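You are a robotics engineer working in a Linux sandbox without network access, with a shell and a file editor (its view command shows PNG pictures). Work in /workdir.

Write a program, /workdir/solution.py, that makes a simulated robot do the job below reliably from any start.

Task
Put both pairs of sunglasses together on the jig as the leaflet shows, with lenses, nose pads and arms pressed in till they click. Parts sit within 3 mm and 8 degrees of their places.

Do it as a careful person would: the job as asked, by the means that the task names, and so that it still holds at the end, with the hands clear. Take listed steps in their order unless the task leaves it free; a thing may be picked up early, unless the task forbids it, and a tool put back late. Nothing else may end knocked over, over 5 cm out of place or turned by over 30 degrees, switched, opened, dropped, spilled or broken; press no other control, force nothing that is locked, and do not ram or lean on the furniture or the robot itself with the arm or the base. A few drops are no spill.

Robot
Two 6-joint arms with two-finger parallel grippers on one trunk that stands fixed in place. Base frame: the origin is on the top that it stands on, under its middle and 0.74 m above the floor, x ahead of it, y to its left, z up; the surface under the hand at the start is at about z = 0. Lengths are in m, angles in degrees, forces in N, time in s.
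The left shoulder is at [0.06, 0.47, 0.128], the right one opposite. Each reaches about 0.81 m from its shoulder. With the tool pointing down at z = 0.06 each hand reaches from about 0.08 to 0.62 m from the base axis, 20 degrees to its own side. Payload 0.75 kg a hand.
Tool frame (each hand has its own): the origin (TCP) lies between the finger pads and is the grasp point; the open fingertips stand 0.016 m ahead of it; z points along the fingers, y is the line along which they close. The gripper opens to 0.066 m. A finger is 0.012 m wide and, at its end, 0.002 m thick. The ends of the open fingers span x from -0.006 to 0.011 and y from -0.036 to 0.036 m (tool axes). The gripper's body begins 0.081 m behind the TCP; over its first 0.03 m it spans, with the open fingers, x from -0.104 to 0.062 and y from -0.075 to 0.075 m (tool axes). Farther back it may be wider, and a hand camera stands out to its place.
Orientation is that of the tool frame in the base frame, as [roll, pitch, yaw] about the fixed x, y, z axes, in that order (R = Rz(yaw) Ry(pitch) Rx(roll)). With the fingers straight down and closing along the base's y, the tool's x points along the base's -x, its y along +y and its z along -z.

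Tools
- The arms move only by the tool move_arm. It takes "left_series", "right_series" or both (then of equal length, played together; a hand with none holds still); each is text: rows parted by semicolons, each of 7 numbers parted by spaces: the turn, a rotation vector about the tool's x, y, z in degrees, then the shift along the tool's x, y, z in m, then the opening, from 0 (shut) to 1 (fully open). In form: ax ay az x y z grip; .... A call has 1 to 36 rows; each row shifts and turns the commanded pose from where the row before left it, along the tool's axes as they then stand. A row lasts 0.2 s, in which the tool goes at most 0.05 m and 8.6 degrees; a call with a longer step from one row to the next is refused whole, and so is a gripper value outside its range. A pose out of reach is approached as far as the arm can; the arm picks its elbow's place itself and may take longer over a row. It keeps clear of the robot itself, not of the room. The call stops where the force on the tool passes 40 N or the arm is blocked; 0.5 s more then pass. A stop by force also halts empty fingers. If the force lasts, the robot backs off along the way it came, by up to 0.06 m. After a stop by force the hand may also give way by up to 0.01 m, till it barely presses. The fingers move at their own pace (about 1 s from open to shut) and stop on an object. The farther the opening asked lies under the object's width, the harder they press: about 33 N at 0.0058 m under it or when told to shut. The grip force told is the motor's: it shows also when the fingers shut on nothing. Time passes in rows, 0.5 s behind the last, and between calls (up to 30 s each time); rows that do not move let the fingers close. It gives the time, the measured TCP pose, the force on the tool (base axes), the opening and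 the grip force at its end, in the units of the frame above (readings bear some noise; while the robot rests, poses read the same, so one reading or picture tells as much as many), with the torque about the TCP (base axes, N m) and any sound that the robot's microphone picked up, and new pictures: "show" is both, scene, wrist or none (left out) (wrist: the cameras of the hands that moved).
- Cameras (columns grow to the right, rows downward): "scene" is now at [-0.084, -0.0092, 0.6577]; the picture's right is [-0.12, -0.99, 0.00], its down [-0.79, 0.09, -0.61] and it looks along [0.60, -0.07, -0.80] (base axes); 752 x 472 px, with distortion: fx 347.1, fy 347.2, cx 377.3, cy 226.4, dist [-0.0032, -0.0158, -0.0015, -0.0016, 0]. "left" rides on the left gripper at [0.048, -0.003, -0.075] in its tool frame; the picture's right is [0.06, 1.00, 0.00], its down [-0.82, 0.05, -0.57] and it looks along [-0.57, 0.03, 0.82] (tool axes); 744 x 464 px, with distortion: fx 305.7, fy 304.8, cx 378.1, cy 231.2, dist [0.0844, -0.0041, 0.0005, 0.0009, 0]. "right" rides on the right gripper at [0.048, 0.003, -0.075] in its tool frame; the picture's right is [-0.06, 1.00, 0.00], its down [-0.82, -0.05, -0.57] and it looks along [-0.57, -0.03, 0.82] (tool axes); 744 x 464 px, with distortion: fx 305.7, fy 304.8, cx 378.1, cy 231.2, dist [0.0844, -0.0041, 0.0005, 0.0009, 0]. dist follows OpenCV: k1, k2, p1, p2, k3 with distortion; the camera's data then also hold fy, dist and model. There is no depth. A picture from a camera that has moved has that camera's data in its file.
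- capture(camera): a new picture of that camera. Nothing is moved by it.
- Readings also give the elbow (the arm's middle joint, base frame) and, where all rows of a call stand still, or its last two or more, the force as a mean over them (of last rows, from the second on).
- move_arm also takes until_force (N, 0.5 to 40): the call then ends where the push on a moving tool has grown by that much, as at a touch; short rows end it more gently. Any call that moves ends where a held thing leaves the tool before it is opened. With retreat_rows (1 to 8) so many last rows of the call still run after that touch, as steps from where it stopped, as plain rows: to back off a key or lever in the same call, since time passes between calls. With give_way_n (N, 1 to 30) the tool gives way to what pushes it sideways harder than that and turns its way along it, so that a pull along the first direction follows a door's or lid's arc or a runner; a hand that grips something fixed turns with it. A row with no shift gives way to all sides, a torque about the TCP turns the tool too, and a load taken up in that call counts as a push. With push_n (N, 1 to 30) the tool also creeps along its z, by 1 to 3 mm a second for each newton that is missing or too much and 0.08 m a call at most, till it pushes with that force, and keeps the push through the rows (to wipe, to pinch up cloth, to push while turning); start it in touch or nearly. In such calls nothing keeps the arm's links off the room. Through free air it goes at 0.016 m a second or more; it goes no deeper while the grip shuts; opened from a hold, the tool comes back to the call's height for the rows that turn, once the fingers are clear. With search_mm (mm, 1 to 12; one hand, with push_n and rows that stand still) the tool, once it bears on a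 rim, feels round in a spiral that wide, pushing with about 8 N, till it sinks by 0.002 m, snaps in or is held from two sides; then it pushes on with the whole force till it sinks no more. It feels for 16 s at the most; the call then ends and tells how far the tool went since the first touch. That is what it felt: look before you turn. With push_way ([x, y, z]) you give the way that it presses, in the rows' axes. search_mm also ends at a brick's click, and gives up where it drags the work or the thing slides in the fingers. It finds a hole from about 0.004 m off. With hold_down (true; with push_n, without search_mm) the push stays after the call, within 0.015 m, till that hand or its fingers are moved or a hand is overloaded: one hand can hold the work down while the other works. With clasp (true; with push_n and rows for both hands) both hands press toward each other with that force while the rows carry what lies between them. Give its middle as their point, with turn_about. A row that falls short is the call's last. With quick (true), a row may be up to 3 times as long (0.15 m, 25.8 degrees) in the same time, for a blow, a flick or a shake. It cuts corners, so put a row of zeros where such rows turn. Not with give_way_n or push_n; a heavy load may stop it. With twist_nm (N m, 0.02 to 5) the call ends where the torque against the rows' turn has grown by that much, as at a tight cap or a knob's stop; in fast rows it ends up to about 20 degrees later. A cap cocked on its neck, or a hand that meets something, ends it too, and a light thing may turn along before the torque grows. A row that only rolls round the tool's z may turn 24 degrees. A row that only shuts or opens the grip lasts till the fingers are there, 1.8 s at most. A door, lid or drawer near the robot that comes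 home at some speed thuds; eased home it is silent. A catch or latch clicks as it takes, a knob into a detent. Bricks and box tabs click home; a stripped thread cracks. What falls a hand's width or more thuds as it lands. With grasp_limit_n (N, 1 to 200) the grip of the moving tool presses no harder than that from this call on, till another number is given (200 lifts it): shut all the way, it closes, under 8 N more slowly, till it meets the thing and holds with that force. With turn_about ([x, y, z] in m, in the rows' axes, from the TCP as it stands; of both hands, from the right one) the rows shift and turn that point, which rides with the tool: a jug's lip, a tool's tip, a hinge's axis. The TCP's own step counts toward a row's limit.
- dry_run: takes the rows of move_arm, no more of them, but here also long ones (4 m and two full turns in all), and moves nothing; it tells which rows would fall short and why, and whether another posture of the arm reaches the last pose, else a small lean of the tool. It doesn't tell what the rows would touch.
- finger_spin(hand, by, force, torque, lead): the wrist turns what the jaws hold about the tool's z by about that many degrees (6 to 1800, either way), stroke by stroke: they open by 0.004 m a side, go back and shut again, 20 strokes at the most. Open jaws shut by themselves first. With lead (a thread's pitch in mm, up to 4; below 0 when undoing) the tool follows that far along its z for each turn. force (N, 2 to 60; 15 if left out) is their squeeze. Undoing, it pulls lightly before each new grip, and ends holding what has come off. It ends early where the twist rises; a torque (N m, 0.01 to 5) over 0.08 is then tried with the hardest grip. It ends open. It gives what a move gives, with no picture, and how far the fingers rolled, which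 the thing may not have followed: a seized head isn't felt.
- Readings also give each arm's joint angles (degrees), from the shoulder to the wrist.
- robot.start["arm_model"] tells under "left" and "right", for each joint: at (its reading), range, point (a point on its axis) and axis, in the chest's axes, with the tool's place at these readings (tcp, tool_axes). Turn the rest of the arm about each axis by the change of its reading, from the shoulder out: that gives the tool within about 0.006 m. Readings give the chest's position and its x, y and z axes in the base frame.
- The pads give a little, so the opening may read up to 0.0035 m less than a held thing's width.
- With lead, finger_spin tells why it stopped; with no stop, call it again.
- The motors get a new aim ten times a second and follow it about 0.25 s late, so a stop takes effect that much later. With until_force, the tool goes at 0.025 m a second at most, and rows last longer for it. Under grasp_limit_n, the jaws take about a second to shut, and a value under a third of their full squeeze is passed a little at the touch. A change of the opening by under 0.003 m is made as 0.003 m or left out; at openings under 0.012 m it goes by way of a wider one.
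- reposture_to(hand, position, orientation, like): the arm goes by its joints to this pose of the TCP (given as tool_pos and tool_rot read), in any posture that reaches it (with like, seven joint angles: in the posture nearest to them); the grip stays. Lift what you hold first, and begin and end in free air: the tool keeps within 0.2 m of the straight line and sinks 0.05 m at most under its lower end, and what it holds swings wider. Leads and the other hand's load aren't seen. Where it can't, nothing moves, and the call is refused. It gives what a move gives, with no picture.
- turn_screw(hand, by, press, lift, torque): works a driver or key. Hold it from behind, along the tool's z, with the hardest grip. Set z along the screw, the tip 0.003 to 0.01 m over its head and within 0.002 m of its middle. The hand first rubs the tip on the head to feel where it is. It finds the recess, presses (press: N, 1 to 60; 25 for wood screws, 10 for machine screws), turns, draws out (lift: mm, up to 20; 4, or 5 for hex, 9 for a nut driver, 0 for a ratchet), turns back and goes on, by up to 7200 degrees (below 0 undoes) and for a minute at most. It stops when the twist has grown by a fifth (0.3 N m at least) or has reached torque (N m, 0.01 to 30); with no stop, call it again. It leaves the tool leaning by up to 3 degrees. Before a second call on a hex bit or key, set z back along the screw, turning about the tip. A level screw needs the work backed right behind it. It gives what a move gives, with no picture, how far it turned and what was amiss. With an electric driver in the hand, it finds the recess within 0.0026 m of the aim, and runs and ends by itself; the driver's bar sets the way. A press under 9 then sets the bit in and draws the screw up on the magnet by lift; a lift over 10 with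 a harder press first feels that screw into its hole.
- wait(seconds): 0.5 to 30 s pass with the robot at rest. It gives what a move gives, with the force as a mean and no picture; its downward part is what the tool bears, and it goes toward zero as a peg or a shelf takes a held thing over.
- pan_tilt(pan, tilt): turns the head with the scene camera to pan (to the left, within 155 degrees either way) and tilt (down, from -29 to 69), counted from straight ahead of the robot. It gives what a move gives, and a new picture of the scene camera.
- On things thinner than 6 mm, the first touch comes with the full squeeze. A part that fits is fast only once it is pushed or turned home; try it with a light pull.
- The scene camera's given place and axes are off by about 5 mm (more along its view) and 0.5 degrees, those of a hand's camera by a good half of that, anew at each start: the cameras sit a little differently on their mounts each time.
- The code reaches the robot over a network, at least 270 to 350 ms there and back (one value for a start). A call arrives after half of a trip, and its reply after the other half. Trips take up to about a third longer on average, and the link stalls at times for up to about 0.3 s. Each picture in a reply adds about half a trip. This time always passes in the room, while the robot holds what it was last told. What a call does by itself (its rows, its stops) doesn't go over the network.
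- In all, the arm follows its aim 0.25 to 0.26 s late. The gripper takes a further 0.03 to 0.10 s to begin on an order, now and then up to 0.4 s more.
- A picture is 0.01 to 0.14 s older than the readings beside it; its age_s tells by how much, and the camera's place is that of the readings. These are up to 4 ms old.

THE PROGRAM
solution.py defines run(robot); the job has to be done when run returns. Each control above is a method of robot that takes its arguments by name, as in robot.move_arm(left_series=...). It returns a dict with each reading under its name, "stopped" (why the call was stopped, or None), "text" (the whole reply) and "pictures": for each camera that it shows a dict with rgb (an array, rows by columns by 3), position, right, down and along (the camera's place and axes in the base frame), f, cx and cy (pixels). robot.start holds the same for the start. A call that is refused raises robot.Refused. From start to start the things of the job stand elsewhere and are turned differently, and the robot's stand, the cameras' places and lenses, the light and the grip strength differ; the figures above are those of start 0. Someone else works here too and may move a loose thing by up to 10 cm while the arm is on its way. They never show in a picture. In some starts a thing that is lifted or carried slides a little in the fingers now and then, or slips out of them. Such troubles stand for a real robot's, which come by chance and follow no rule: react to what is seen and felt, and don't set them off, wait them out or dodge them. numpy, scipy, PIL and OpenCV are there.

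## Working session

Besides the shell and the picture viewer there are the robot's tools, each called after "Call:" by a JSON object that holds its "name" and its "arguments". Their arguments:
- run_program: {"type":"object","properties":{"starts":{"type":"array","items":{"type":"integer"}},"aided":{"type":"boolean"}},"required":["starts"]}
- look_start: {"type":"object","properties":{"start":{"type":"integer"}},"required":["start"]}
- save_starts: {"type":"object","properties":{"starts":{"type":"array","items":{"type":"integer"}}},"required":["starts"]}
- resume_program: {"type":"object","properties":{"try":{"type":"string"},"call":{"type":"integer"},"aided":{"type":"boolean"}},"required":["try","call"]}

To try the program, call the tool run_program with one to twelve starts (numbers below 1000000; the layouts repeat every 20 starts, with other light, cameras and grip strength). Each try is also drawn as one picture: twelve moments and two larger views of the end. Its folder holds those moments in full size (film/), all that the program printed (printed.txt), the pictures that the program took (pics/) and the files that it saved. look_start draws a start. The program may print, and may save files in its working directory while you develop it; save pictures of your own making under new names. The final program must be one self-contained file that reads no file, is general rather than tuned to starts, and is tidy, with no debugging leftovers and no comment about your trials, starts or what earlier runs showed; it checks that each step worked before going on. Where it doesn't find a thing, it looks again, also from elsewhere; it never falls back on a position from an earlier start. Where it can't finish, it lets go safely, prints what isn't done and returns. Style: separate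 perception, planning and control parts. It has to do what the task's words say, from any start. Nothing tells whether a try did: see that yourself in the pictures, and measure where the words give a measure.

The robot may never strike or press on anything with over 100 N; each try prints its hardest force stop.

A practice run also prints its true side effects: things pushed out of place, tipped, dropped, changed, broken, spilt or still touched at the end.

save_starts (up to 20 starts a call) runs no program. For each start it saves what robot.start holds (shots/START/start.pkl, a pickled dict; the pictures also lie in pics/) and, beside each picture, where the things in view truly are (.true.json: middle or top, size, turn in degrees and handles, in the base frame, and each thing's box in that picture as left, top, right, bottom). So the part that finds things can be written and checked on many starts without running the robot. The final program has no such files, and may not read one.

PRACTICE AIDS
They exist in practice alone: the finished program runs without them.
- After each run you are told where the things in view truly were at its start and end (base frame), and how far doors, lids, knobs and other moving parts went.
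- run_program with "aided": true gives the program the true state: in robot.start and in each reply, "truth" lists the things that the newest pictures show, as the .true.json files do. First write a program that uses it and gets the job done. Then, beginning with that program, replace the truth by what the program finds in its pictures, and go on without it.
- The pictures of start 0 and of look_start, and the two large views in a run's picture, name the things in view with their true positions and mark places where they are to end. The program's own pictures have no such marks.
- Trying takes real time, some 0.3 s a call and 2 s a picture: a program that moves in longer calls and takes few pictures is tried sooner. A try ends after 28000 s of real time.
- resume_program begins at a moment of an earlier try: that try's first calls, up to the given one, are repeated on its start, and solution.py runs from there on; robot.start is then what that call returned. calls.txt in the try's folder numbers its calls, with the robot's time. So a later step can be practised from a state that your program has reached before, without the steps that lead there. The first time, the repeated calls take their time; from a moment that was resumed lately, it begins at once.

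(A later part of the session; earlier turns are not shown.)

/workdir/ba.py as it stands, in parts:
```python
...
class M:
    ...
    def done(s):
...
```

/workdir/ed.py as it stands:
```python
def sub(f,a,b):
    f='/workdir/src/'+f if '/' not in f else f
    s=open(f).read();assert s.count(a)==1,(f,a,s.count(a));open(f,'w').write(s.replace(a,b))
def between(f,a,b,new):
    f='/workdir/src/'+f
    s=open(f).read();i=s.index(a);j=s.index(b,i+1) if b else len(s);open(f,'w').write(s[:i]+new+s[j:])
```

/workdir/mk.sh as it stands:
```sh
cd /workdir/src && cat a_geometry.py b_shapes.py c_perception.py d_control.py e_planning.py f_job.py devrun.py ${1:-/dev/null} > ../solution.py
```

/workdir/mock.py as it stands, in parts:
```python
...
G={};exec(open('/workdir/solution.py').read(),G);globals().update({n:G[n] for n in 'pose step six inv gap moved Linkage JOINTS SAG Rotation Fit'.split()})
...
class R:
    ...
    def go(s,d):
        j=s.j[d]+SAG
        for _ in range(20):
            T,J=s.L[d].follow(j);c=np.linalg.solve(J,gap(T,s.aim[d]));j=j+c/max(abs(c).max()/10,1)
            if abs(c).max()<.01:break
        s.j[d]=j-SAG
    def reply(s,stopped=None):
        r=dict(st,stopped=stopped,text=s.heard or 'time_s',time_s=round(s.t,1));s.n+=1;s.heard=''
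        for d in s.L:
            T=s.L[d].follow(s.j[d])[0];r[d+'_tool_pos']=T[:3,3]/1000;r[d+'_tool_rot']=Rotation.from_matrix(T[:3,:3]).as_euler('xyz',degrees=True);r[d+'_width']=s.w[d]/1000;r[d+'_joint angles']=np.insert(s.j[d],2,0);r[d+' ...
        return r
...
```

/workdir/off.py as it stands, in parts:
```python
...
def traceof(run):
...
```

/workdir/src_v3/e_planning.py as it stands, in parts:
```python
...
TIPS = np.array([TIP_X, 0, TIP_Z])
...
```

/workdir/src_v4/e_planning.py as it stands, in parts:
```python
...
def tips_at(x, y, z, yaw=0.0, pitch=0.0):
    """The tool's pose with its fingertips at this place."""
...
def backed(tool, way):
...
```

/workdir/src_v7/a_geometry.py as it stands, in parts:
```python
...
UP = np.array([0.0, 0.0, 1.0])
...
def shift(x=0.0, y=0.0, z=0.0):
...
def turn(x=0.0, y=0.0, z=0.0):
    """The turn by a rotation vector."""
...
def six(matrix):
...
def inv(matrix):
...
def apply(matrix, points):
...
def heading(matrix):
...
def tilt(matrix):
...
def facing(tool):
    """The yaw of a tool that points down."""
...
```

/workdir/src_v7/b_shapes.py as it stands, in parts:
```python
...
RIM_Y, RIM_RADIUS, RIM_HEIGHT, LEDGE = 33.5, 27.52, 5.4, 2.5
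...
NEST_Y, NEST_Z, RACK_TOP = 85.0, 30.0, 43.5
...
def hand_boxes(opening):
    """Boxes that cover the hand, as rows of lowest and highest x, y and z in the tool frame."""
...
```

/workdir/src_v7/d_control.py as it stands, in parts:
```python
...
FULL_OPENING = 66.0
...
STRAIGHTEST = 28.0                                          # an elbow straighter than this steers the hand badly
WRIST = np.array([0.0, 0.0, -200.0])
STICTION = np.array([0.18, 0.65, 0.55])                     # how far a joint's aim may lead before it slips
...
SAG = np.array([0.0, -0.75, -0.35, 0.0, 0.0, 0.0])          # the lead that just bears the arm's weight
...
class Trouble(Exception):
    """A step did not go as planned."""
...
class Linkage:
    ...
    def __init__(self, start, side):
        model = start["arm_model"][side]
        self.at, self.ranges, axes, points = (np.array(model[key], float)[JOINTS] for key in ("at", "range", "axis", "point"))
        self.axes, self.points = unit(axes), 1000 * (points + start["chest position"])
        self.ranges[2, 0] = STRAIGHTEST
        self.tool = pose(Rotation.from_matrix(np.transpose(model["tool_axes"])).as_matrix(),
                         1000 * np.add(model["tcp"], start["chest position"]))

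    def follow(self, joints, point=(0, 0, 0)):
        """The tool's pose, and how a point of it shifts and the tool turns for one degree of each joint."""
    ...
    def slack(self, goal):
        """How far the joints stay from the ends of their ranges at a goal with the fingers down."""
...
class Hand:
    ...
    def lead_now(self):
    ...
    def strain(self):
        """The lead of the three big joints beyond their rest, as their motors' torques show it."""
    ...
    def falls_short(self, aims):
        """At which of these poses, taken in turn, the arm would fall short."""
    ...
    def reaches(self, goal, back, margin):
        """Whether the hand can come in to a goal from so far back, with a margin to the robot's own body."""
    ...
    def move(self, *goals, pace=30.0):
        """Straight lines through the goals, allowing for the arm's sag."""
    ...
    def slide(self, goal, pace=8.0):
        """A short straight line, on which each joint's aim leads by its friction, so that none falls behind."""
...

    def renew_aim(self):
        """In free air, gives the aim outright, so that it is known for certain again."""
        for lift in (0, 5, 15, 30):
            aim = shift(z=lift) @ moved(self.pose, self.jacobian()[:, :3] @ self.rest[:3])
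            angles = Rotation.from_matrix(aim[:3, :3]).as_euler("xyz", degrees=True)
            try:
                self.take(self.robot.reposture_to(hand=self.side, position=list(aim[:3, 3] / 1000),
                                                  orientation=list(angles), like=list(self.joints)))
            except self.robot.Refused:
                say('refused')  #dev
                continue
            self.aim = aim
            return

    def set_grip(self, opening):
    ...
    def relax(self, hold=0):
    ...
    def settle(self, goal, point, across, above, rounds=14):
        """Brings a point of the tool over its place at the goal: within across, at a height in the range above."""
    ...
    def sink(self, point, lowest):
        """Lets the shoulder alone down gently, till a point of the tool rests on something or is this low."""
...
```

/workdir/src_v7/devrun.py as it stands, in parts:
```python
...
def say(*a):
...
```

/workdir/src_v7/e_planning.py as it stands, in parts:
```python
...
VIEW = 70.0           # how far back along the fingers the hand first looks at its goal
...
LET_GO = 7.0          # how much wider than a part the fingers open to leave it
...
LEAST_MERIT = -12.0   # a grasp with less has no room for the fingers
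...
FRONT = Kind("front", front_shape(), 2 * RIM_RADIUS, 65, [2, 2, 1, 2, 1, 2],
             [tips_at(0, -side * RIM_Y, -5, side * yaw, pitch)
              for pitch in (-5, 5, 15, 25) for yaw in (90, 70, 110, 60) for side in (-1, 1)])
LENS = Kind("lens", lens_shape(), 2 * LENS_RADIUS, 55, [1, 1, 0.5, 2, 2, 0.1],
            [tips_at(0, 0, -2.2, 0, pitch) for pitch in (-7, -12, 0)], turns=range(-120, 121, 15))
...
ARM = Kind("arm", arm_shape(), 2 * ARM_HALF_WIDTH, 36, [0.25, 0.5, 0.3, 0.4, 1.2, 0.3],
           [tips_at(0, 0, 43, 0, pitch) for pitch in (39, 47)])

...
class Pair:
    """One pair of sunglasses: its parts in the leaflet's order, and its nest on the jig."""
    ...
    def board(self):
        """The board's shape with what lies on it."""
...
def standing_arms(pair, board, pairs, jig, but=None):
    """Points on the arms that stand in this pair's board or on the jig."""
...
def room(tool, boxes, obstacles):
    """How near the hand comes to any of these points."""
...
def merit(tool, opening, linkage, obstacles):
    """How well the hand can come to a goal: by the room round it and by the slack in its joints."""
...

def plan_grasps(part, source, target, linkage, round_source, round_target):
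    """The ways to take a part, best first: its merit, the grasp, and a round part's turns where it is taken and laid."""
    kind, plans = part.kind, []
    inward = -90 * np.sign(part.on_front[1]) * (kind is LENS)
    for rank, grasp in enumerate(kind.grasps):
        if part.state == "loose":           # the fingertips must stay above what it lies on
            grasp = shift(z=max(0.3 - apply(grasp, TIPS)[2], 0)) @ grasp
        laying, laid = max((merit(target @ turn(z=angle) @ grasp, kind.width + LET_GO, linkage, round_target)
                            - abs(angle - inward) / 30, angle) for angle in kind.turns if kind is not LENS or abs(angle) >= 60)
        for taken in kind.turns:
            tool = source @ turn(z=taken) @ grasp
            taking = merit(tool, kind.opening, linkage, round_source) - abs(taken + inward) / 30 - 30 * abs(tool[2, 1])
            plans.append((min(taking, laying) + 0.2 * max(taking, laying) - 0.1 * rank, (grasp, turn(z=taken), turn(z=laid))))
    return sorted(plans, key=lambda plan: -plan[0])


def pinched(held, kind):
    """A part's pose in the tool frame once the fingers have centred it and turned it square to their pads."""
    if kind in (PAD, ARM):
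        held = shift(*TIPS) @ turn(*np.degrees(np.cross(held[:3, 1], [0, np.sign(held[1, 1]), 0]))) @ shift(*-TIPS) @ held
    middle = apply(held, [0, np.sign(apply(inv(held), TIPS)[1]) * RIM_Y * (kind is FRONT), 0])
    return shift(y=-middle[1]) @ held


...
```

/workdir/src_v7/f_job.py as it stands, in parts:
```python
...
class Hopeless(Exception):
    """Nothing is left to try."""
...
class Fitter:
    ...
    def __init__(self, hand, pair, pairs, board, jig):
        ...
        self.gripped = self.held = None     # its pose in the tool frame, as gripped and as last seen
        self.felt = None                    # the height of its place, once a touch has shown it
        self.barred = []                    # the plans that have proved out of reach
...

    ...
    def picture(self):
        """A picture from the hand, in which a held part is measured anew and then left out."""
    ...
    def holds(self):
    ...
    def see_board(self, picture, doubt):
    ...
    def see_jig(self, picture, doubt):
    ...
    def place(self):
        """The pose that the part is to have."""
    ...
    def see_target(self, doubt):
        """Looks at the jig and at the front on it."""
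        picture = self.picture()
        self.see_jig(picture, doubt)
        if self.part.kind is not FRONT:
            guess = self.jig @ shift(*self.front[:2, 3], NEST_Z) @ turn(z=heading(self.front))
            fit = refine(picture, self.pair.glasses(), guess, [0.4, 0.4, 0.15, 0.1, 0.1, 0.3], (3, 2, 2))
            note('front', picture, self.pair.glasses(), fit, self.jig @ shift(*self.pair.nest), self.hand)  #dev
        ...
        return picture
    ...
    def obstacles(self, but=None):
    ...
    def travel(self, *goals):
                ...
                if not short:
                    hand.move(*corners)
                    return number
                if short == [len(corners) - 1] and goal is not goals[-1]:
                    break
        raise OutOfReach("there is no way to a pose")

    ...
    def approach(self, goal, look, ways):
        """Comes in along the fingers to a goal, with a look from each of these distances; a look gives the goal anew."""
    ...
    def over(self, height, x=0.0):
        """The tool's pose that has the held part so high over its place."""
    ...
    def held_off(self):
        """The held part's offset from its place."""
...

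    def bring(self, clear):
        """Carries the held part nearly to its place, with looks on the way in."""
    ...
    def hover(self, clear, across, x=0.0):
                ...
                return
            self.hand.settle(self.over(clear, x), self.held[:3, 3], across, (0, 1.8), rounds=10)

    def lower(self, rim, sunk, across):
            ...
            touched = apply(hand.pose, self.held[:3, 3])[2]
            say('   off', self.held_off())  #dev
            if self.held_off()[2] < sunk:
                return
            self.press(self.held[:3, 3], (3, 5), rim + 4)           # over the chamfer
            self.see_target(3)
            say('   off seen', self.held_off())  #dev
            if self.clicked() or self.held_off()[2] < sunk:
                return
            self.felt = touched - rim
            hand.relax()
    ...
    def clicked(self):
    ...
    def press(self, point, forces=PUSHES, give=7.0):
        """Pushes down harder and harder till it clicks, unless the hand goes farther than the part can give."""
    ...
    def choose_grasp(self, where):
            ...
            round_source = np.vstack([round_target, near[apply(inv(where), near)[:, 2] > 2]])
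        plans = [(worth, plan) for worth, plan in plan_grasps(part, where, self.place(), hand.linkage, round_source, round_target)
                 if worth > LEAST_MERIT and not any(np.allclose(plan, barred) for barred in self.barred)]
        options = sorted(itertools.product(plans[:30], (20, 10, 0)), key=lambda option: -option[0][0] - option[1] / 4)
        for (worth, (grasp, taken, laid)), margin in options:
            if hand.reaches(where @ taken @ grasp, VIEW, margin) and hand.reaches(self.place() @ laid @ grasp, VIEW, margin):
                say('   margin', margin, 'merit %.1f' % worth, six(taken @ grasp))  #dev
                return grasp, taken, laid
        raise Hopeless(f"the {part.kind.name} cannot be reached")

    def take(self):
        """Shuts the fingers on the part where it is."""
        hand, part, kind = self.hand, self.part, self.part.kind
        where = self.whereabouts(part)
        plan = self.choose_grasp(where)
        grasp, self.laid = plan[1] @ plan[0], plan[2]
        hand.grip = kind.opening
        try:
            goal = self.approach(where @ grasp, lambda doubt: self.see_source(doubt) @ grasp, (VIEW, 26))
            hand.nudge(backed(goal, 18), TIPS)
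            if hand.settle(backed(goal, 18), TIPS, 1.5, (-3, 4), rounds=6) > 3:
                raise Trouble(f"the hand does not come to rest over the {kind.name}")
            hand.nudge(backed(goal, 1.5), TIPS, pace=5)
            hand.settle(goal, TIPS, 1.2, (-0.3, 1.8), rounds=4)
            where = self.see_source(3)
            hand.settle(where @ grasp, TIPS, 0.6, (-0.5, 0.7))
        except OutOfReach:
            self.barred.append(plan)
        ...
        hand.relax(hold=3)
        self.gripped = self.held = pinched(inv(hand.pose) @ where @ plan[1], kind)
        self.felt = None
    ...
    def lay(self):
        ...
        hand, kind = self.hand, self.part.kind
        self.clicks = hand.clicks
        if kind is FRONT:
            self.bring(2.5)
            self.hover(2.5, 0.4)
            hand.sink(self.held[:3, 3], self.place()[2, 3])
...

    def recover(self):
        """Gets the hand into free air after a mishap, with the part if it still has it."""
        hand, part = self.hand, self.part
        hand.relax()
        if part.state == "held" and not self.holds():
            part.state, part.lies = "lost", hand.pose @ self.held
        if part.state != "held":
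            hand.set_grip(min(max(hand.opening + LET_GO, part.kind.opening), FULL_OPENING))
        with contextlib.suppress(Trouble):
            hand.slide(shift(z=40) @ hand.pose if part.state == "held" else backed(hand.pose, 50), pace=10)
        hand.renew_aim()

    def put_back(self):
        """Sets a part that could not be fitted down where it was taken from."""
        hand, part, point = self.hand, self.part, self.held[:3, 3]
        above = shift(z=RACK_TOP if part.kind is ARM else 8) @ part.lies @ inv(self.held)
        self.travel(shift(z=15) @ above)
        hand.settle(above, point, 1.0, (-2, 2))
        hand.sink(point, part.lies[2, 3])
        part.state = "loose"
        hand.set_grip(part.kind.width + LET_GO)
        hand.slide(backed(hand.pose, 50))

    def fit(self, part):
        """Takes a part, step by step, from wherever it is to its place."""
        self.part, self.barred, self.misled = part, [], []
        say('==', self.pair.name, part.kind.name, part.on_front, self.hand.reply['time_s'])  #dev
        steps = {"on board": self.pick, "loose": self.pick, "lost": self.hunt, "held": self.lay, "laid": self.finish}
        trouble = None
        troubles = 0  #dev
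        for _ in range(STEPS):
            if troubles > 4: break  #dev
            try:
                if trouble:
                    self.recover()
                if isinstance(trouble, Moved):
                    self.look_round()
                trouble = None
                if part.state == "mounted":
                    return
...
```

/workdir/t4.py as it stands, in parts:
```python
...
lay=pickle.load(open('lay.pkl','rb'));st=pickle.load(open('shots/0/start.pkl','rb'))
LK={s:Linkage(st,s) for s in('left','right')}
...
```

```bash
cd /workdir && cat > /tmp/s.py <<'EOF'
exec(open('/workdir/off.py').read())
np.set_printoptions(precision=2,suppress=True,linewidth=200)
for k in (102,103,104,108,109,111,112,114):
    T=traceof('045_start%d'%k);R=[]
    for a,b,c in zip(T,T[1:],T[2:]):
        if b['side']==c['side'] and np.allclose(b['aim'],c['aim']) and abs(b['strain']).max()<1.2: R.append(np.r_[b['lead'][:3]-b['strain'],b['t'],b['joints'][5]])
    R=np.array(R);print(k,len(R),*[np.percentile(R[:,i],[0,2,50,98,100]) for i in range(3)],'j5',R[:,4].min(),R[:,4].max())
    print('   ',[int(r[3]) for r in R if abs(r[0])>.5 or not -1.6<r[1]<1.1 or not -1.3<r[2]<.8][:30])
EOF
python /tmp/s.py
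```

```text
102 142 [-0.58 -0.48  0.01  0.47  0.59] [-1.27 -0.69  0.08  0.74  0.9 ] [-0.89 -0.78 -0.02  0.57  0.76] j5 19.4 91.5
    [415, 419, 614, 761, 1011]
103 149 [-0.34 -0.27  0.05  0.77  2.01] [-0.93 -0.88 -0.01  0.69  1.11] [-1.08 -0.81  0.    0.67  0.87] j5 4.1 93.5
    [384, 667, 984, 1101, 1305, 1309, 1353, 1487, 1550, 1575, 1578, 1599, 1654, 1692]
104 58 [-0.41 -0.39 -0.    0.27  0.59] [-2.24 -1.49 -0.23  0.41  0.64] [-1.17 -1.13 -0.19  1.43  3.02] j5 36.6 126.0
    [294, 312, 345, 348, 485]
108 149 [-0.37 -0.26  0.04  0.44  1.07] [-1.18 -0.89 -0.15  0.57  0.83] [-0.97 -0.73 -0.18  0.71  1.08] j5 16.4 112.3
    [94, 164, 574, 857]
109 199 [-1.15 -0.76 -0.06  0.41  1.93] [-1.52 -1.03 -0.11  1.75  1.91] [-2.62 -2.31 -0.31  0.74  1.16] j5 5.1 101.9
    [350, 409, 579, 1181, 1219, 1228, 1234, 1240, 1247, 1262, 1292, 1321, 1345, 1373, 1434, 1462, 1498, 1526, 1556, 1603, 1640, 1670, 1701, 1731, 2511]
111 137 [-0.48 -0.23  0.02  0.33  0.38] [-1.44 -1.18 -0.3   0.22  0.41] [-0.84 -0.66 -0.02  0.52  0.74] j5 14.8 95.7
    []
112 137 [-0.49 -0.31  0.    0.3   0.66] [-1.14 -0.82  0.    0.46  0.74] [-0.76 -0.67 -0.09  0.7   0.77] j5 8.7 102.8
    [957]
114 75 [-0.41 -0.31  0.03  0.64  0.97] [-1.68 -1.56 -0.66  0.28  0.62] [-1.76 -1.14 -0.21  1.07  1.09] j5 36.3 97.0
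    [84, 106, 152, 262, 316, 444, 677, 908, 934]
```

```bash
cd /workdir && cat > /tmp/e3.py <<'EOF'
from ed import *
F='f_job.py'
sub('d_control.py','''WRIST = np.array''','''FLATTEST = 10.0                                             # and so does a wrist that is bent less than this
WRIST = np.array''')
sub('d_control.py','self.ranges[2, 0] = STRAIGHTEST','self.ranges[[2, 4], 0] = STRAIGHTEST, FLATTEST')
sub('d_control.py','''    def renew_aim(self):''','''    def astray(self):
        """Whether the motors' aim seems to differ from the one that was given, as after a way near a joint's limit."""
        return (np.abs(self.lead_now()[:3] - self.strain() - SAG[:3] / 2) > [0.9, 1.6, 1.5]).any()

    def renew_aim(self):''')
sub('e_planning.py','''             [tips_at(0, -side * RIM_Y, -5, side * yaw, pitch)
              for pitch in (-5, 5, 15, 25) for yaw in (90, 70, 110, 60) for side in (-1, 1)])''','''             [tips_at(0, -side * RIM_Y, -5, side * yaw, pitch)
              for yaws in ((90, 70, 110, 60), (-55, -46)) for pitch in (-5, 5, 15, 25) for yaw in yaws for side in (-1, 1)])''')
sub('e_planning.py','[tips_at(0, 0, 43, 0, pitch) for pitch in (39, 47)])','[tips_at(0, 0, height, 0, pitch) for height, pitch in ((54, 29), (43, 39), (43, 47))])')
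between('e_planning.py','def plan_grasps','def pinched','''def inward(part):
    """The turn of a lens that has the hand's camera look toward the bridge."""
    return -90 * np.sign(part.on_front[1]) * (part.kind is LENS)


def plan_turns(part, grasp, target, linkage, obstacles):
    """The turns that a part can be laid down with, the best first: each with its merit. Only a lens has a choice."""
    kind = part.kind
    angles = [angle for angle in kind.turns if kind is not LENS or abs(angle) >= 60]
    merits = [merit(target @ turn(z=angle) @ grasp, kind.width + LET_GO, linkage, obstacles) - abs(angle - inward(part)) / 30
              for angle in angles]
    return [(worth, turn(z=angle)) for worth, angle in sorted(zip(merits, angles), reverse=True)]


def plan_grasps(part, source, target, linkage, round_source, round_target):
    """The ways to take a part, the best first: the merit, the grasp, and the turns where it is taken and laid."""
    kind, plans = part.kind, []
    for rank, grasp in enumerate(kind.grasps):
        if part.state == "loose":           # the fingertips must stay above what it lies on
            grasp = shift(z=max(0.3 - apply(grasp, TIPS)[2], 0)) @ grasp
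        laying, laid = plan_turns(part, grasp, target, linkage, round_target)[0]
        for taken in kind.turns:
            tool = source @ turn(z=taken) @ grasp
            taking = merit(tool, kind.opening, linkage, round_source) - abs(taken + inward(part)) / 30 - 30 * abs(tool[2, 1])
            worth = min(taking, laying) + 0.2 * max(taking, laying) - 6 * rank / len(kind.grasps) * (kind is not LENS)
            plans.append((worth - 0.1 * rank * (kind is LENS), (grasp, turn(z=taken), laid)))
    return sorted(plans, key=lambda plan: -plan[0])


def by_merit(plans):
    """Plans that leave room for the fingers, each with a margin to the robot's own body, the best first."""
    options = itertools.product([plan for plan in plans if plan[0] > LEAST_MERIT][:40], (20, 10, 0))
    return [(plan, margin) for (_, plan), margin in sorted(options, key=lambda option: -option[0][0] - option[1] / 4)]


''')
sub('e_planning.py','''            worth = min(taking, laying) + 0.2 * max(taking, laying) - 6 * rank / len(kind.grasps) * (kind is not LENS)
            plans.append((worth - 0.1 * rank * (kind is LENS), (grasp, turn(z=taken), laid)))''','''            worth = min(taking, laying) + 0.2 * max(taking, laying) - 5 * rank / len(kind.grasps)
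            plans.append((worth, (grasp, turn(z=taken), laid)))''')
between(F,'        plans = [(worth, plan) for worth','    def take(self','''        plans = [(worth, plan) for worth, plan in plan_grasps(part, where, self.place(), hand.linkage, round_source, round_target)
                 if not any(np.allclose(plan, barred) for barred in self.barred)]
        for (grasp, taken, laid), margin in by_merit(plans):
            if hand.reaches(where @ taken @ grasp, VIEW, margin) and hand.reaches(self.place() @ laid @ grasp, VIEW, margin):
                say('   margin', margin, six(taken @ grasp))  #dev
                return grasp, taken, laid
        raise Hopeless(f"the {part.kind.name} cannot be reached")

    def choose_turn(self, target):
        """Plans how to lay the part down at a target, as it now lies in the fingers, and tells whether that can be done."""
        hand, grasp, self.planned = self.hand, inv(self.held), self.held
        for self.laid, margin in by_merit(plan_turns(self.part, grasp, target, hand.linkage, self.obstacles())):
            if hand.reaches(target @ self.laid @ grasp, VIEW, margin):
                say('   turn', margin, heading(self.laid))  #dev
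                return True
        return False

    def swung(self):
        """Whether the part has turned in the fingers so far that the plan for laying it no longer holds."""
        return tilt(inv(self.planned) @ self.held) > 7

''')
sub(F,"        self.felt = None                    #","        self.planned = None                 # and as it was when its way to the jig was planned\n        self.felt = None                    #")
sub(F,'''        self.gripped = self.held = pinched(''','''        self.gripped = self.held = self.planned = pinched(''')
sub(F,'''            hand.settle(where @ grasp, TIPS, 0.6, (-0.5, 0.7))
''','''            if hand.settle(where @ grasp, TIPS, 0.6, (-0.5, 0.7)) > 2:
                raise Trouble(f"the hand does not come to rest at the {kind.name}")
''')
sub(F,'''        self.see_jig(picture, doubt)
        if self.part.kind is not FRONT:''','''        self.see_jig(picture, doubt)
        if self.part.state == "held" and self.swung():
            raise Trouble(f"the {self.part.kind.name} has swung in the fingers")
        if self.part.kind is not FRONT:''')
sub(F,'''            self.hand.settle(self.over(clear, x), self.held[:3, 3], across, (0, 1.8), rounds=10)
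''','''            aside = self.hand.settle(self.over(clear, x), self.held[:3, 3], across, (0, 1.8), rounds=10)
        if aside > 1.2:
            raise Trouble(f"the {self.part.kind.name} does not come to rest over its place")
''')
between(F,"            say('   off', self.held_off())","            self.felt = touched","""            say('   off', self.held_off())  #dev
            if self.sunk_in(sunk):
                return
            self.press(self.held[:3, 3], (3, 5), rim + 4)           # over the chamfer
            self.see_target(3)
            say('   off seen', self.held_off())  #dev
            if self.clicked() or self.sunk_in(sunk):
                return
""")
sub(F,'''    def bring(self, clear):''','''    def sunk_in(self, height):
        """Whether the held part is less than so high over its place."""
        off = self.held_off()
        if np.linalg.norm(off[:2]) > 4:
            raise Trouble(f"the {self.part.kind.name} has strayed from its place")
        return off[2] < height

    def bring(self, clear):''')
sub(F,'''        self.clicks = hand.clicks
        if kind is FRONT:''','''        self.clicks = hand.clicks
        if self.swung() and not self.choose_turn(self.place()):
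            self.put_back()
        elif kind is FRONT:''')
sub(F,'''                    hand.move(*corners)
''','''                    hand.move(*corners)
                    if hand.astray():
                        say('astray')  #dev
                        hand.renew_aim()
''')
between(F,'    def recover(self','    def fit(self','''    def recover(self):
        """Gets the hand into free air after a mishap, with the part if it still has it."""
        hand, part = self.hand, self.part
        with contextlib.suppress(Trouble):
            hand.relax()
        if part.state == "held" and not self.holds():
            part.state, part.lies = "lost", hand.pose @ self.held
        ways = [shift(z=40) @ hand.pose, tips_at(*apply(hand.pose, TIPS) + 40 * UP, facing(hand.pose))]
        if part.state != "held":
            hand.set_grip(min(max(hand.opening + LET_GO, part.kind.opening), FULL_OPENING))
            ways.insert(0, backed(hand.pose, 50))
        with contextlib.suppress(Trouble):
            hand.slide(next((way for way in ways if not hand.falls_short([way])), ways[0]), pace=10)
        hand.renew_aim()

    def put_back(self):
        """Sets the held part down at its place on the board."""
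        hand, part = self.hand, self.part
        clear = RACK_TOP - part.on_board[2] + 3 if part.kind is ARM else 4

        def above():
            return self.board @ shift(*part.on_board + clear * UP)

        def look(doubt):
            self.see_board(self.picture(), doubt)
            return above() @ self.laid @ inv(self.held)

        if not self.choose_turn(above()):
            raise Hopeless(f"the {part.kind.name} cannot be laid down")
        goal = self.approach(above() @ self.laid @ inv(self.held), look, (VIEW, 20))
        hand.slide(backed(goal, 5))
        hand.settle(goal, self.held[:3, 3], 0.6, (-1, 2))
        hand.sink(self.held[:3, 3], above()[2, 3] - clear)
        part.state = "on board"
        hand.relax()
        hand.set_grip(part.kind.width + LET_GO)
        hand.slide(backed(hand.pose, 50))

''')
sub(F,'''            with contextlib.suppress(Trouble):
                self.recover()
                if self.part.state == "held":''','''            with contextlib.suppress(Trouble, Hopeless):
                self.recover()
                if self.part.state == "held":''')
EOF
PYTHONPATH=/workdir python /tmp/e3.py && sh mk.sh && (python mock.py 14; grep margin /tmp/mock/dev.txt; python mock.py 4 0.07 5)
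```

```text
The tortoiseshell pair: the front could not be fitted.
The coral pair: the front could not be fitted.
Not done: tortoiseshell front, tortoiseshell lens, tortoiseshell lens, tortoiseshell nose pad, tortoiseshell arm, tortoiseshell arm, coral front, coral lens, coral lens, coral nose pad, coral arm, coral arm
calls 589 time 987
   margin 20 [  -1.82   28.49   10.09 -145.01 -101.53   -6.33]
   margin 20 [  -1.82   28.49   10.09 -145.01 -101.53   -6.33]
   margin 20 [  -1.82   28.49   10.09 -145.01 -101.53   -6.33]
   margin 20 [  -1.82   28.49   10.09 -145.01 -101.53   -6.33]
   margin 20 [  -1.82   28.49   10.09 -145.01 -101.53   -6.33]
   margin 20 [   0.     28.16   10.09 -124.72 -124.72   -5.45]
The tortoiseshell pair: the front could not be fitted.
The coral pair: the front could not be fitted.
Not done: tortoiseshell front, tortoiseshell lens, tortoiseshell lens, tortoiseshell nose pad, tortoiseshell arm, tortoiseshell arm, coral front, coral lens, coral lens, coral nose pad, coral arm, coral arm
calls 565 time 950
```

```bash
cd /workdir && python mock.py 14 >/dev/null; sed -n 1,40p /tmp/mock/dev.txt | cut -c1-170
```

```text
mount left [ 48.    0.  -75.  -26.5 -28.7  90.5] [1.0]
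mount right [ 48.    0.  -75.  -26.5 -28.7  90.5] [1.0]
  jig 0.74 [345.74 -97.29   0.07   0.08   0.05   0.36]
  board 0.77 [270.86 206.97  -2.52   0.13  -0.57   3.33]
  board 0.77 [ 257.89 -436.25   -1.76   -0.08   -0.63   -7.92]
  likeness [[np.int64(5), np.int64(2)], [np.int64(0), np.int64(6)]]
== tortoiseshell front [0. 0. 0.] 4.9
   margin 20 [  -1.82   28.49   10.09 -145.01 -101.53   -6.33]
   slide [-0.95  3.21 -4.48] [-0.64 -0.28 -0.12]
   slide [ 1.11 -2.43 -1.21] [ 0.14  0.08 -0.01]
   settle 5 10s [-1.08  1.39] -0.60 [-0.52 -0.21 -0.21] [-0.75 -0.32]
   slide [-1.53  3.27 -4.23] [-0.63 -0.3  -0.08]
   settle 3 7s [ 1.37 -1.46] -2.73 [-1.02 -0.44 -0.15] [-0.75 -0.32]
   settle 13 24s [ 1.59 -1.28] -3.35 [-0.8  -0.35 -0.21] [-0.75 -0.32]
tortoiseshell front: the hand does not come to rest at the front
   slide [ 1.32 -4.52  3.9 ] [0.63 0.28 0.15]
   margin 20 [  -1.82   28.49   10.09 -145.01 -101.53   -6.33]
   slide [-0.68  3.4  -4.52] [-0.66 -0.27 -0.13]
   slide [ 1.2  -2.51 -1.18] [0.16 0.08 0.01]
   settle 5 10s [-0.7   1.65] -0.60 [-0.52 -0.21 -0.11] [-0.76 -0.34]
   slide [-1.25  3.45 -4.27] [-0.62 -0.31 -0.07]
   settle 3 7s [ 0.41 -2.09] -2.72 [-1.01 -0.43 -0.19] [-0.76 -0.34]
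   settle 13 24s [ 0.43 -2.01] -3.39 [-0.85 -0.28 -0.08] [-0.76 -0.34]
tortoiseshell front: the hand does not come to rest at the front
   slide [ 1.42 -4.46  3.91] [0.65 0.28 0.16]
   margin 20 [  -1.82   28.49   10.09 -145.01 -101.53   -6.33]
   slide [-0.73  3.35 -4.42] [-0.64 -0.26 -0.12]
   slide [ 1.18 -2.45 -1.16] [0.15 0.07 0.01]
   settle 5 10s [-0.66  1.68] -0.60 [-0.52 -0.2  -0.12] [-0.76 -0.34]
   slide [-1.19  3.38 -4.27] [-0.62 -0.31 -0.07]
   settle 3 7s [ 0.45 -2.06] -2.71 [-1.02 -0.43 -0.15] [-0.76 -0.34]
   settle 13 24s [ 0.45 -2.09] -3.37 [-0.87 -0.29 -0.06] [-0.76 -0.34]
tortoiseshell front: the hand does not come to rest at the front
   slide [ 1.42 -4.46  3.91] [0.65 0.28 0.16]
   margin 20 [  -1.82   28.49   10.09 -145.01 -101.53   -6.33]
   slide [-0.72  3.39 -4.4 ] [-0.64 -0.26 -0.13]
   slide [ 1.19 -2.42 -1.15] [0.15 0.08 0.01]
   settle 5 10s [-0.79  1.57] -0.57 [-0.52 -0.19 -0.12] [-0.76 -0.34]
   slide [-1.27  3.45 -4.26] [-0.62 -0.31 -0.06]
   settle 3 7s [ 0.44 -2.11] -2.69 [-1.04 -0.42 -0.17] [-0.76 -0.34]
```

```bash
cd /workdir && python - <<'EOF'
from ed import *
sub('/workdir/mock.py',"        s.j[d]=j-SAG\n","        e=j-SAG-s.j[d];Fr=G['FRICTION'];c=np.clip(e,-Fr,Fr);s.j[d]=s.j[d]+e-c+c*np.array([0,.025,.08,0,0,0])*.3;s.e[d]=c\n")
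sub('/workdir/mock.py',"s.t=0;","s.e={d:np.zeros(6) for d in s.L};s.t=0;")
sub('/workdir/mock.py',"r[d+'_contact_force']=[0,0,0]","r[d+'_contact_force']=np.linalg.solve(np.degrees(s.L[d].follow(s.j[d],G['WRIST'])[1][:3,:3].T),-1400*s.e[d][:3])")
EOF
python mock.py 14; grep margin /tmp/mock/dev.txt; python mock.py 4 0.07 5; grep -v "^ " /tmp/mock/dev.txt | head -40
```

```text
Both pairs are put together.
calls 409 time 787
   margin 20 [  -1.82   28.49   10.09 -145.01 -101.53   -6.33]
   margin 20 [  -1.85   -6.89   12.13 -136.54 -104.77  -14.35]
   margin 20 [  -1.85    6.89   12.13  136.54 -104.77   14.35]
   margin 20 [ -2.65   0.    20.29   0.   156.     0.  ]
   margin 20 [ -8.61   0.    56.5    0.   133.     0.  ]
   margin 20 [ -4.02   0.    69.5    0.   151.     0.  ]
   margin 20 [   0.     28.16   10.09 -124.72 -124.72   -5.45]
   margin 20 [  -1.85    6.89   12.13  136.54 -104.77   14.35]
   margin 20 [  -1.85   -6.89   12.13 -136.54 -104.77  -14.35]
   margin 20 [ -2.65   0.    20.29   0.   156.     0.  ]
   margin 20 [ -8.61   0.    56.5    0.   133.     0.  ]
   margin 20 [ -4.02   0.    69.5    0.   151.     0.  ]
Both pairs are put together.
calls 558 time 1044
mount left [ 48.    0.  -75.  -26.5 -28.7  90.5] [1.0]
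mount right [ 48.    0.  -75.  -26.5 -28.7  90.5] [1.0]
== tortoiseshell front [0. 0. 0.] 4.9
tortoiseshell front: the front is not between the fingers
== tortoiseshell lens [  0.  -33.5   2.5] 81.9
!! 155.8 None ['heard: snap']
== tortoiseshell lens [ 0.  33.5  2.5] 159.2
!! 215.9 mock stop []
tortoiseshell lens: mock stop
!! 239.2 None ['heard: snap']
!! 242.6 mock stop []
tortoiseshell lens: mock stop
== tortoiseshell nose pad [11.   0.   4.9] 247.7
tortoiseshell nose pad: the nose pad is not between the fingers
!! 304.1 None ['heard: snap']
== tortoiseshell arm [ 13.05 -65.55   3.55] 308.8
!! 362.2 None ['heard: snap']
== tortoiseshell arm [13.05 65.55  3.55] 367.5
JAM
!! 432.4 mock stop []
tortoiseshell arm: mock stop
!! 469.2 None ['heard: snap']
!! 470.3 mock stop []
tortoiseshell arm: mock stop
!! 513.7 None ['heard: snap']
== coral front [0. 0. 0.] 10.0
== coral lens [ 0.  33.5  2.5] 642.3
!! 703.6 None ['heard: snap']
== coral lens [  0.  -33.5   2.5] 707.0
!! 779.0 None ['heard: snap']
== coral nose pad [11.   0.   4.9] 782.4
!! 797.1 mock stop []
coral nose pad: mock stop
!! 856.5 None ['heard: snap']
== coral arm [13.05 65.55  3.55] 861.2
!! 927.5 None ['heard: snap']
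== coral arm [ 13.05 -65.55   3.55] 932.8
coral arm: the arm is not where it was
coral arm: the arm is not where it was
!! 1035.4 None ['heard: snap']
```

```bash
cd /workdir && grep -h margin runs/045_start1{02,11,12}/dev.txt | awk '{print $4, $(NF-2),$(NF-1),$NF}' | head -36 | paste - - - - - - ; cat > t5.py <<'EOF'
exec(open('t4.py').read().split("if __name__")[0])
for k in (2,9,14):
    jig,*bs=[shift(*m[:2,3])@turn(z=heading(m)) for m in lay[k]]
    pairs=[Pair('t',0,0,1),Pair('c',0,0,-1)]
    for pair,b,s in zip(pairs,bs,LK):
        for part in pair.parts:
            if part.kind is ARM:
                src=b@shift(*part.on_board);tg=jig@shift(*pair.nest+part.on_front);ob=standing_arms(pair,b,pairs,jig,part);out=[]
                for h,p in ((54,29),(58,29),(50,34),(43,39),(43,47)):
                    g=tips_at(0,0,h,0,p)
                    out.append(' '.join('%3.0f(%2.0f %2.0f)'%(merit(w@g,o,LK[s],ob),min(room(w@g,hand_boxes(o),ob),99),LK[s].slack(w@g)) for w,o in((src,36),(tg,12))))
                print(k,s[0],' | '.join(out))
            part.state='mounted'
EOF
python t5.py
```

```text
18.5 -145.01 -101.53 -6.33]	12.7 -136.54 -104.77 -14.35]	12.1 136.54 -104.77 14.35]	12.9 156. 0. ]	18.3 133. 0. ]	18.5 141. 0. ]
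17.3 -124.72 -124.72 -5.45]	12.1 136.54 -104.77 14.35]	12.5 -136.54 -104.77 -14.35]	14.3 156. 0. ]	16.9 133. 0. ]	18.4 141. 0. ]
18.6 -145.01 -101.53 -6.33]	13.2 -136.54 -104.77 -14.35]	12.3 136.54 -104.77 14.35]	13.2 156. 0. ]	17.7 133. 0. ]	17.9 141. 0. ]
16.7 -124.72 124.72 5.45]	12.7 136.54 -104.77 14.35]	11.1 -136.54 -104.77 -14.35]	13.1 156. 0. ]	16.3 133. 0. ]	18.0 141. 0. ]
17.7 -124.72 -124.72 -5.45]	12.0 -136.54 -104.77 -14.35]	8.5 120.95 -120.95 12.71]	13.9 156. 0. ]	18.8 133. 0. ]	18.5 141. 0. ]
16.5 -113.44 113.44 25.15]	13.3 136.54 -104.77 14.35]	12.5 -136.54 -104.77 -14.35]	13.7 156. 0. ]	12.0 141. 0. ]	18.0 141. 0. ]
2 l   9( 9 25)  16(99 40) |  13(13 26)  16(99 40) |   8( 8 21)  16(99 40) |  11(11 19)  16(99 40) |  16(25 21)  16(99 40)
2 l  16(99 19)  16(55 41) |  16(99 20)  16(55 42) |  16(99 14)  16(54 39) |   8(99 10)  16(55 37) |  12(99 12)  16(60 38)
2 r   9( 9 30)   7( 9 38) |  13(13 31)   7(10 39) |   8( 8 28)   6( 8 39) |  11(11 27)  10(10 39) |  16(25 30)  13(13 39)
2 r  16(99 24)  16(55 41) |  16(99 25)  16(55 42) |  16(99 21)  16(54 39) |  16(99 20)  16(55 37) |  16(99 24)  16(60 38)
9 l   9( 9 43) -13(99 11) |  13(13 44) -17(99 10) |   8( 8 43)   8(99 16) |  11(11 44)  16(99 21) |  16(25 48)  16(99 22)
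9 l  16(99 40)  16(55 49) |  16(99 40)  16(55 49) |  16(99 40)  16(54 49) |  16(99 40)  16(55 48) |  16(99 37)  16(60 47)
9 r   9( 9 14)   7( 9 46) |  13(13 15)   7(10 46) |  -8( 8  6)   6( 8 44) | -24(11 -4)  10(10 44) | -46(25 -17)  13(13 45)
9 r  16(99 16)  16(55 36) |  16(99 17)  16(55 36) |   7(99  9)  16(54 35) |  -3(99  5)  16(55 34) |   1(99  7)  16(60 37)
14 l   9( 9 38) -72(99 -3) |  13(13 39) -72(99 -5) |   8( 8 37) -12(99  6) |  11(11 37)  11(99 14) |  16(25 40)  16(99 19)
14 l  16(99 33)  16(55 46) |  16(99 34)  16(55 46) |  16(99 32)  16(54 46) |  16(99 31)  16(55 46) |  16(99 35)  16(60 45)
14 r   9( 9 22)   7( 9 44) |  13(13 23)   7(10 45) |   8( 8 19)   6( 8 42) |  11(11 17)  10(10 40) |  16(25 17)  13(13 41)
14 r  16(99 18)  16(55 33) |  16(99 19)  16(55 34) |  11(99 11)  16(54 31) |  -5(99  4)  16(55 29) | -11(99  0)  16(60 31)
```

```bash
cd /workdir && python - <<'EOF'
from ed import *
sub('e_planning.py','((54, 29), (43, 39), (43, 47))','((43, 39), (43, 47), (58, 29))')
EOF
sh mk.sh && python mock.py 9; grep margin /tmp/mock/dev.txt | tail -3
```

```text
Both pairs are put together.
calls 411 time 799
   margin 20 [ -0.43   0.    20.5    0.   164.     0.  ]
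   margin 20 [ -4.02   0.    73.5    0.   151.     0.  ]
   margin 20 [ -4.02   0.    73.5    0.   151.     0.  ]
```

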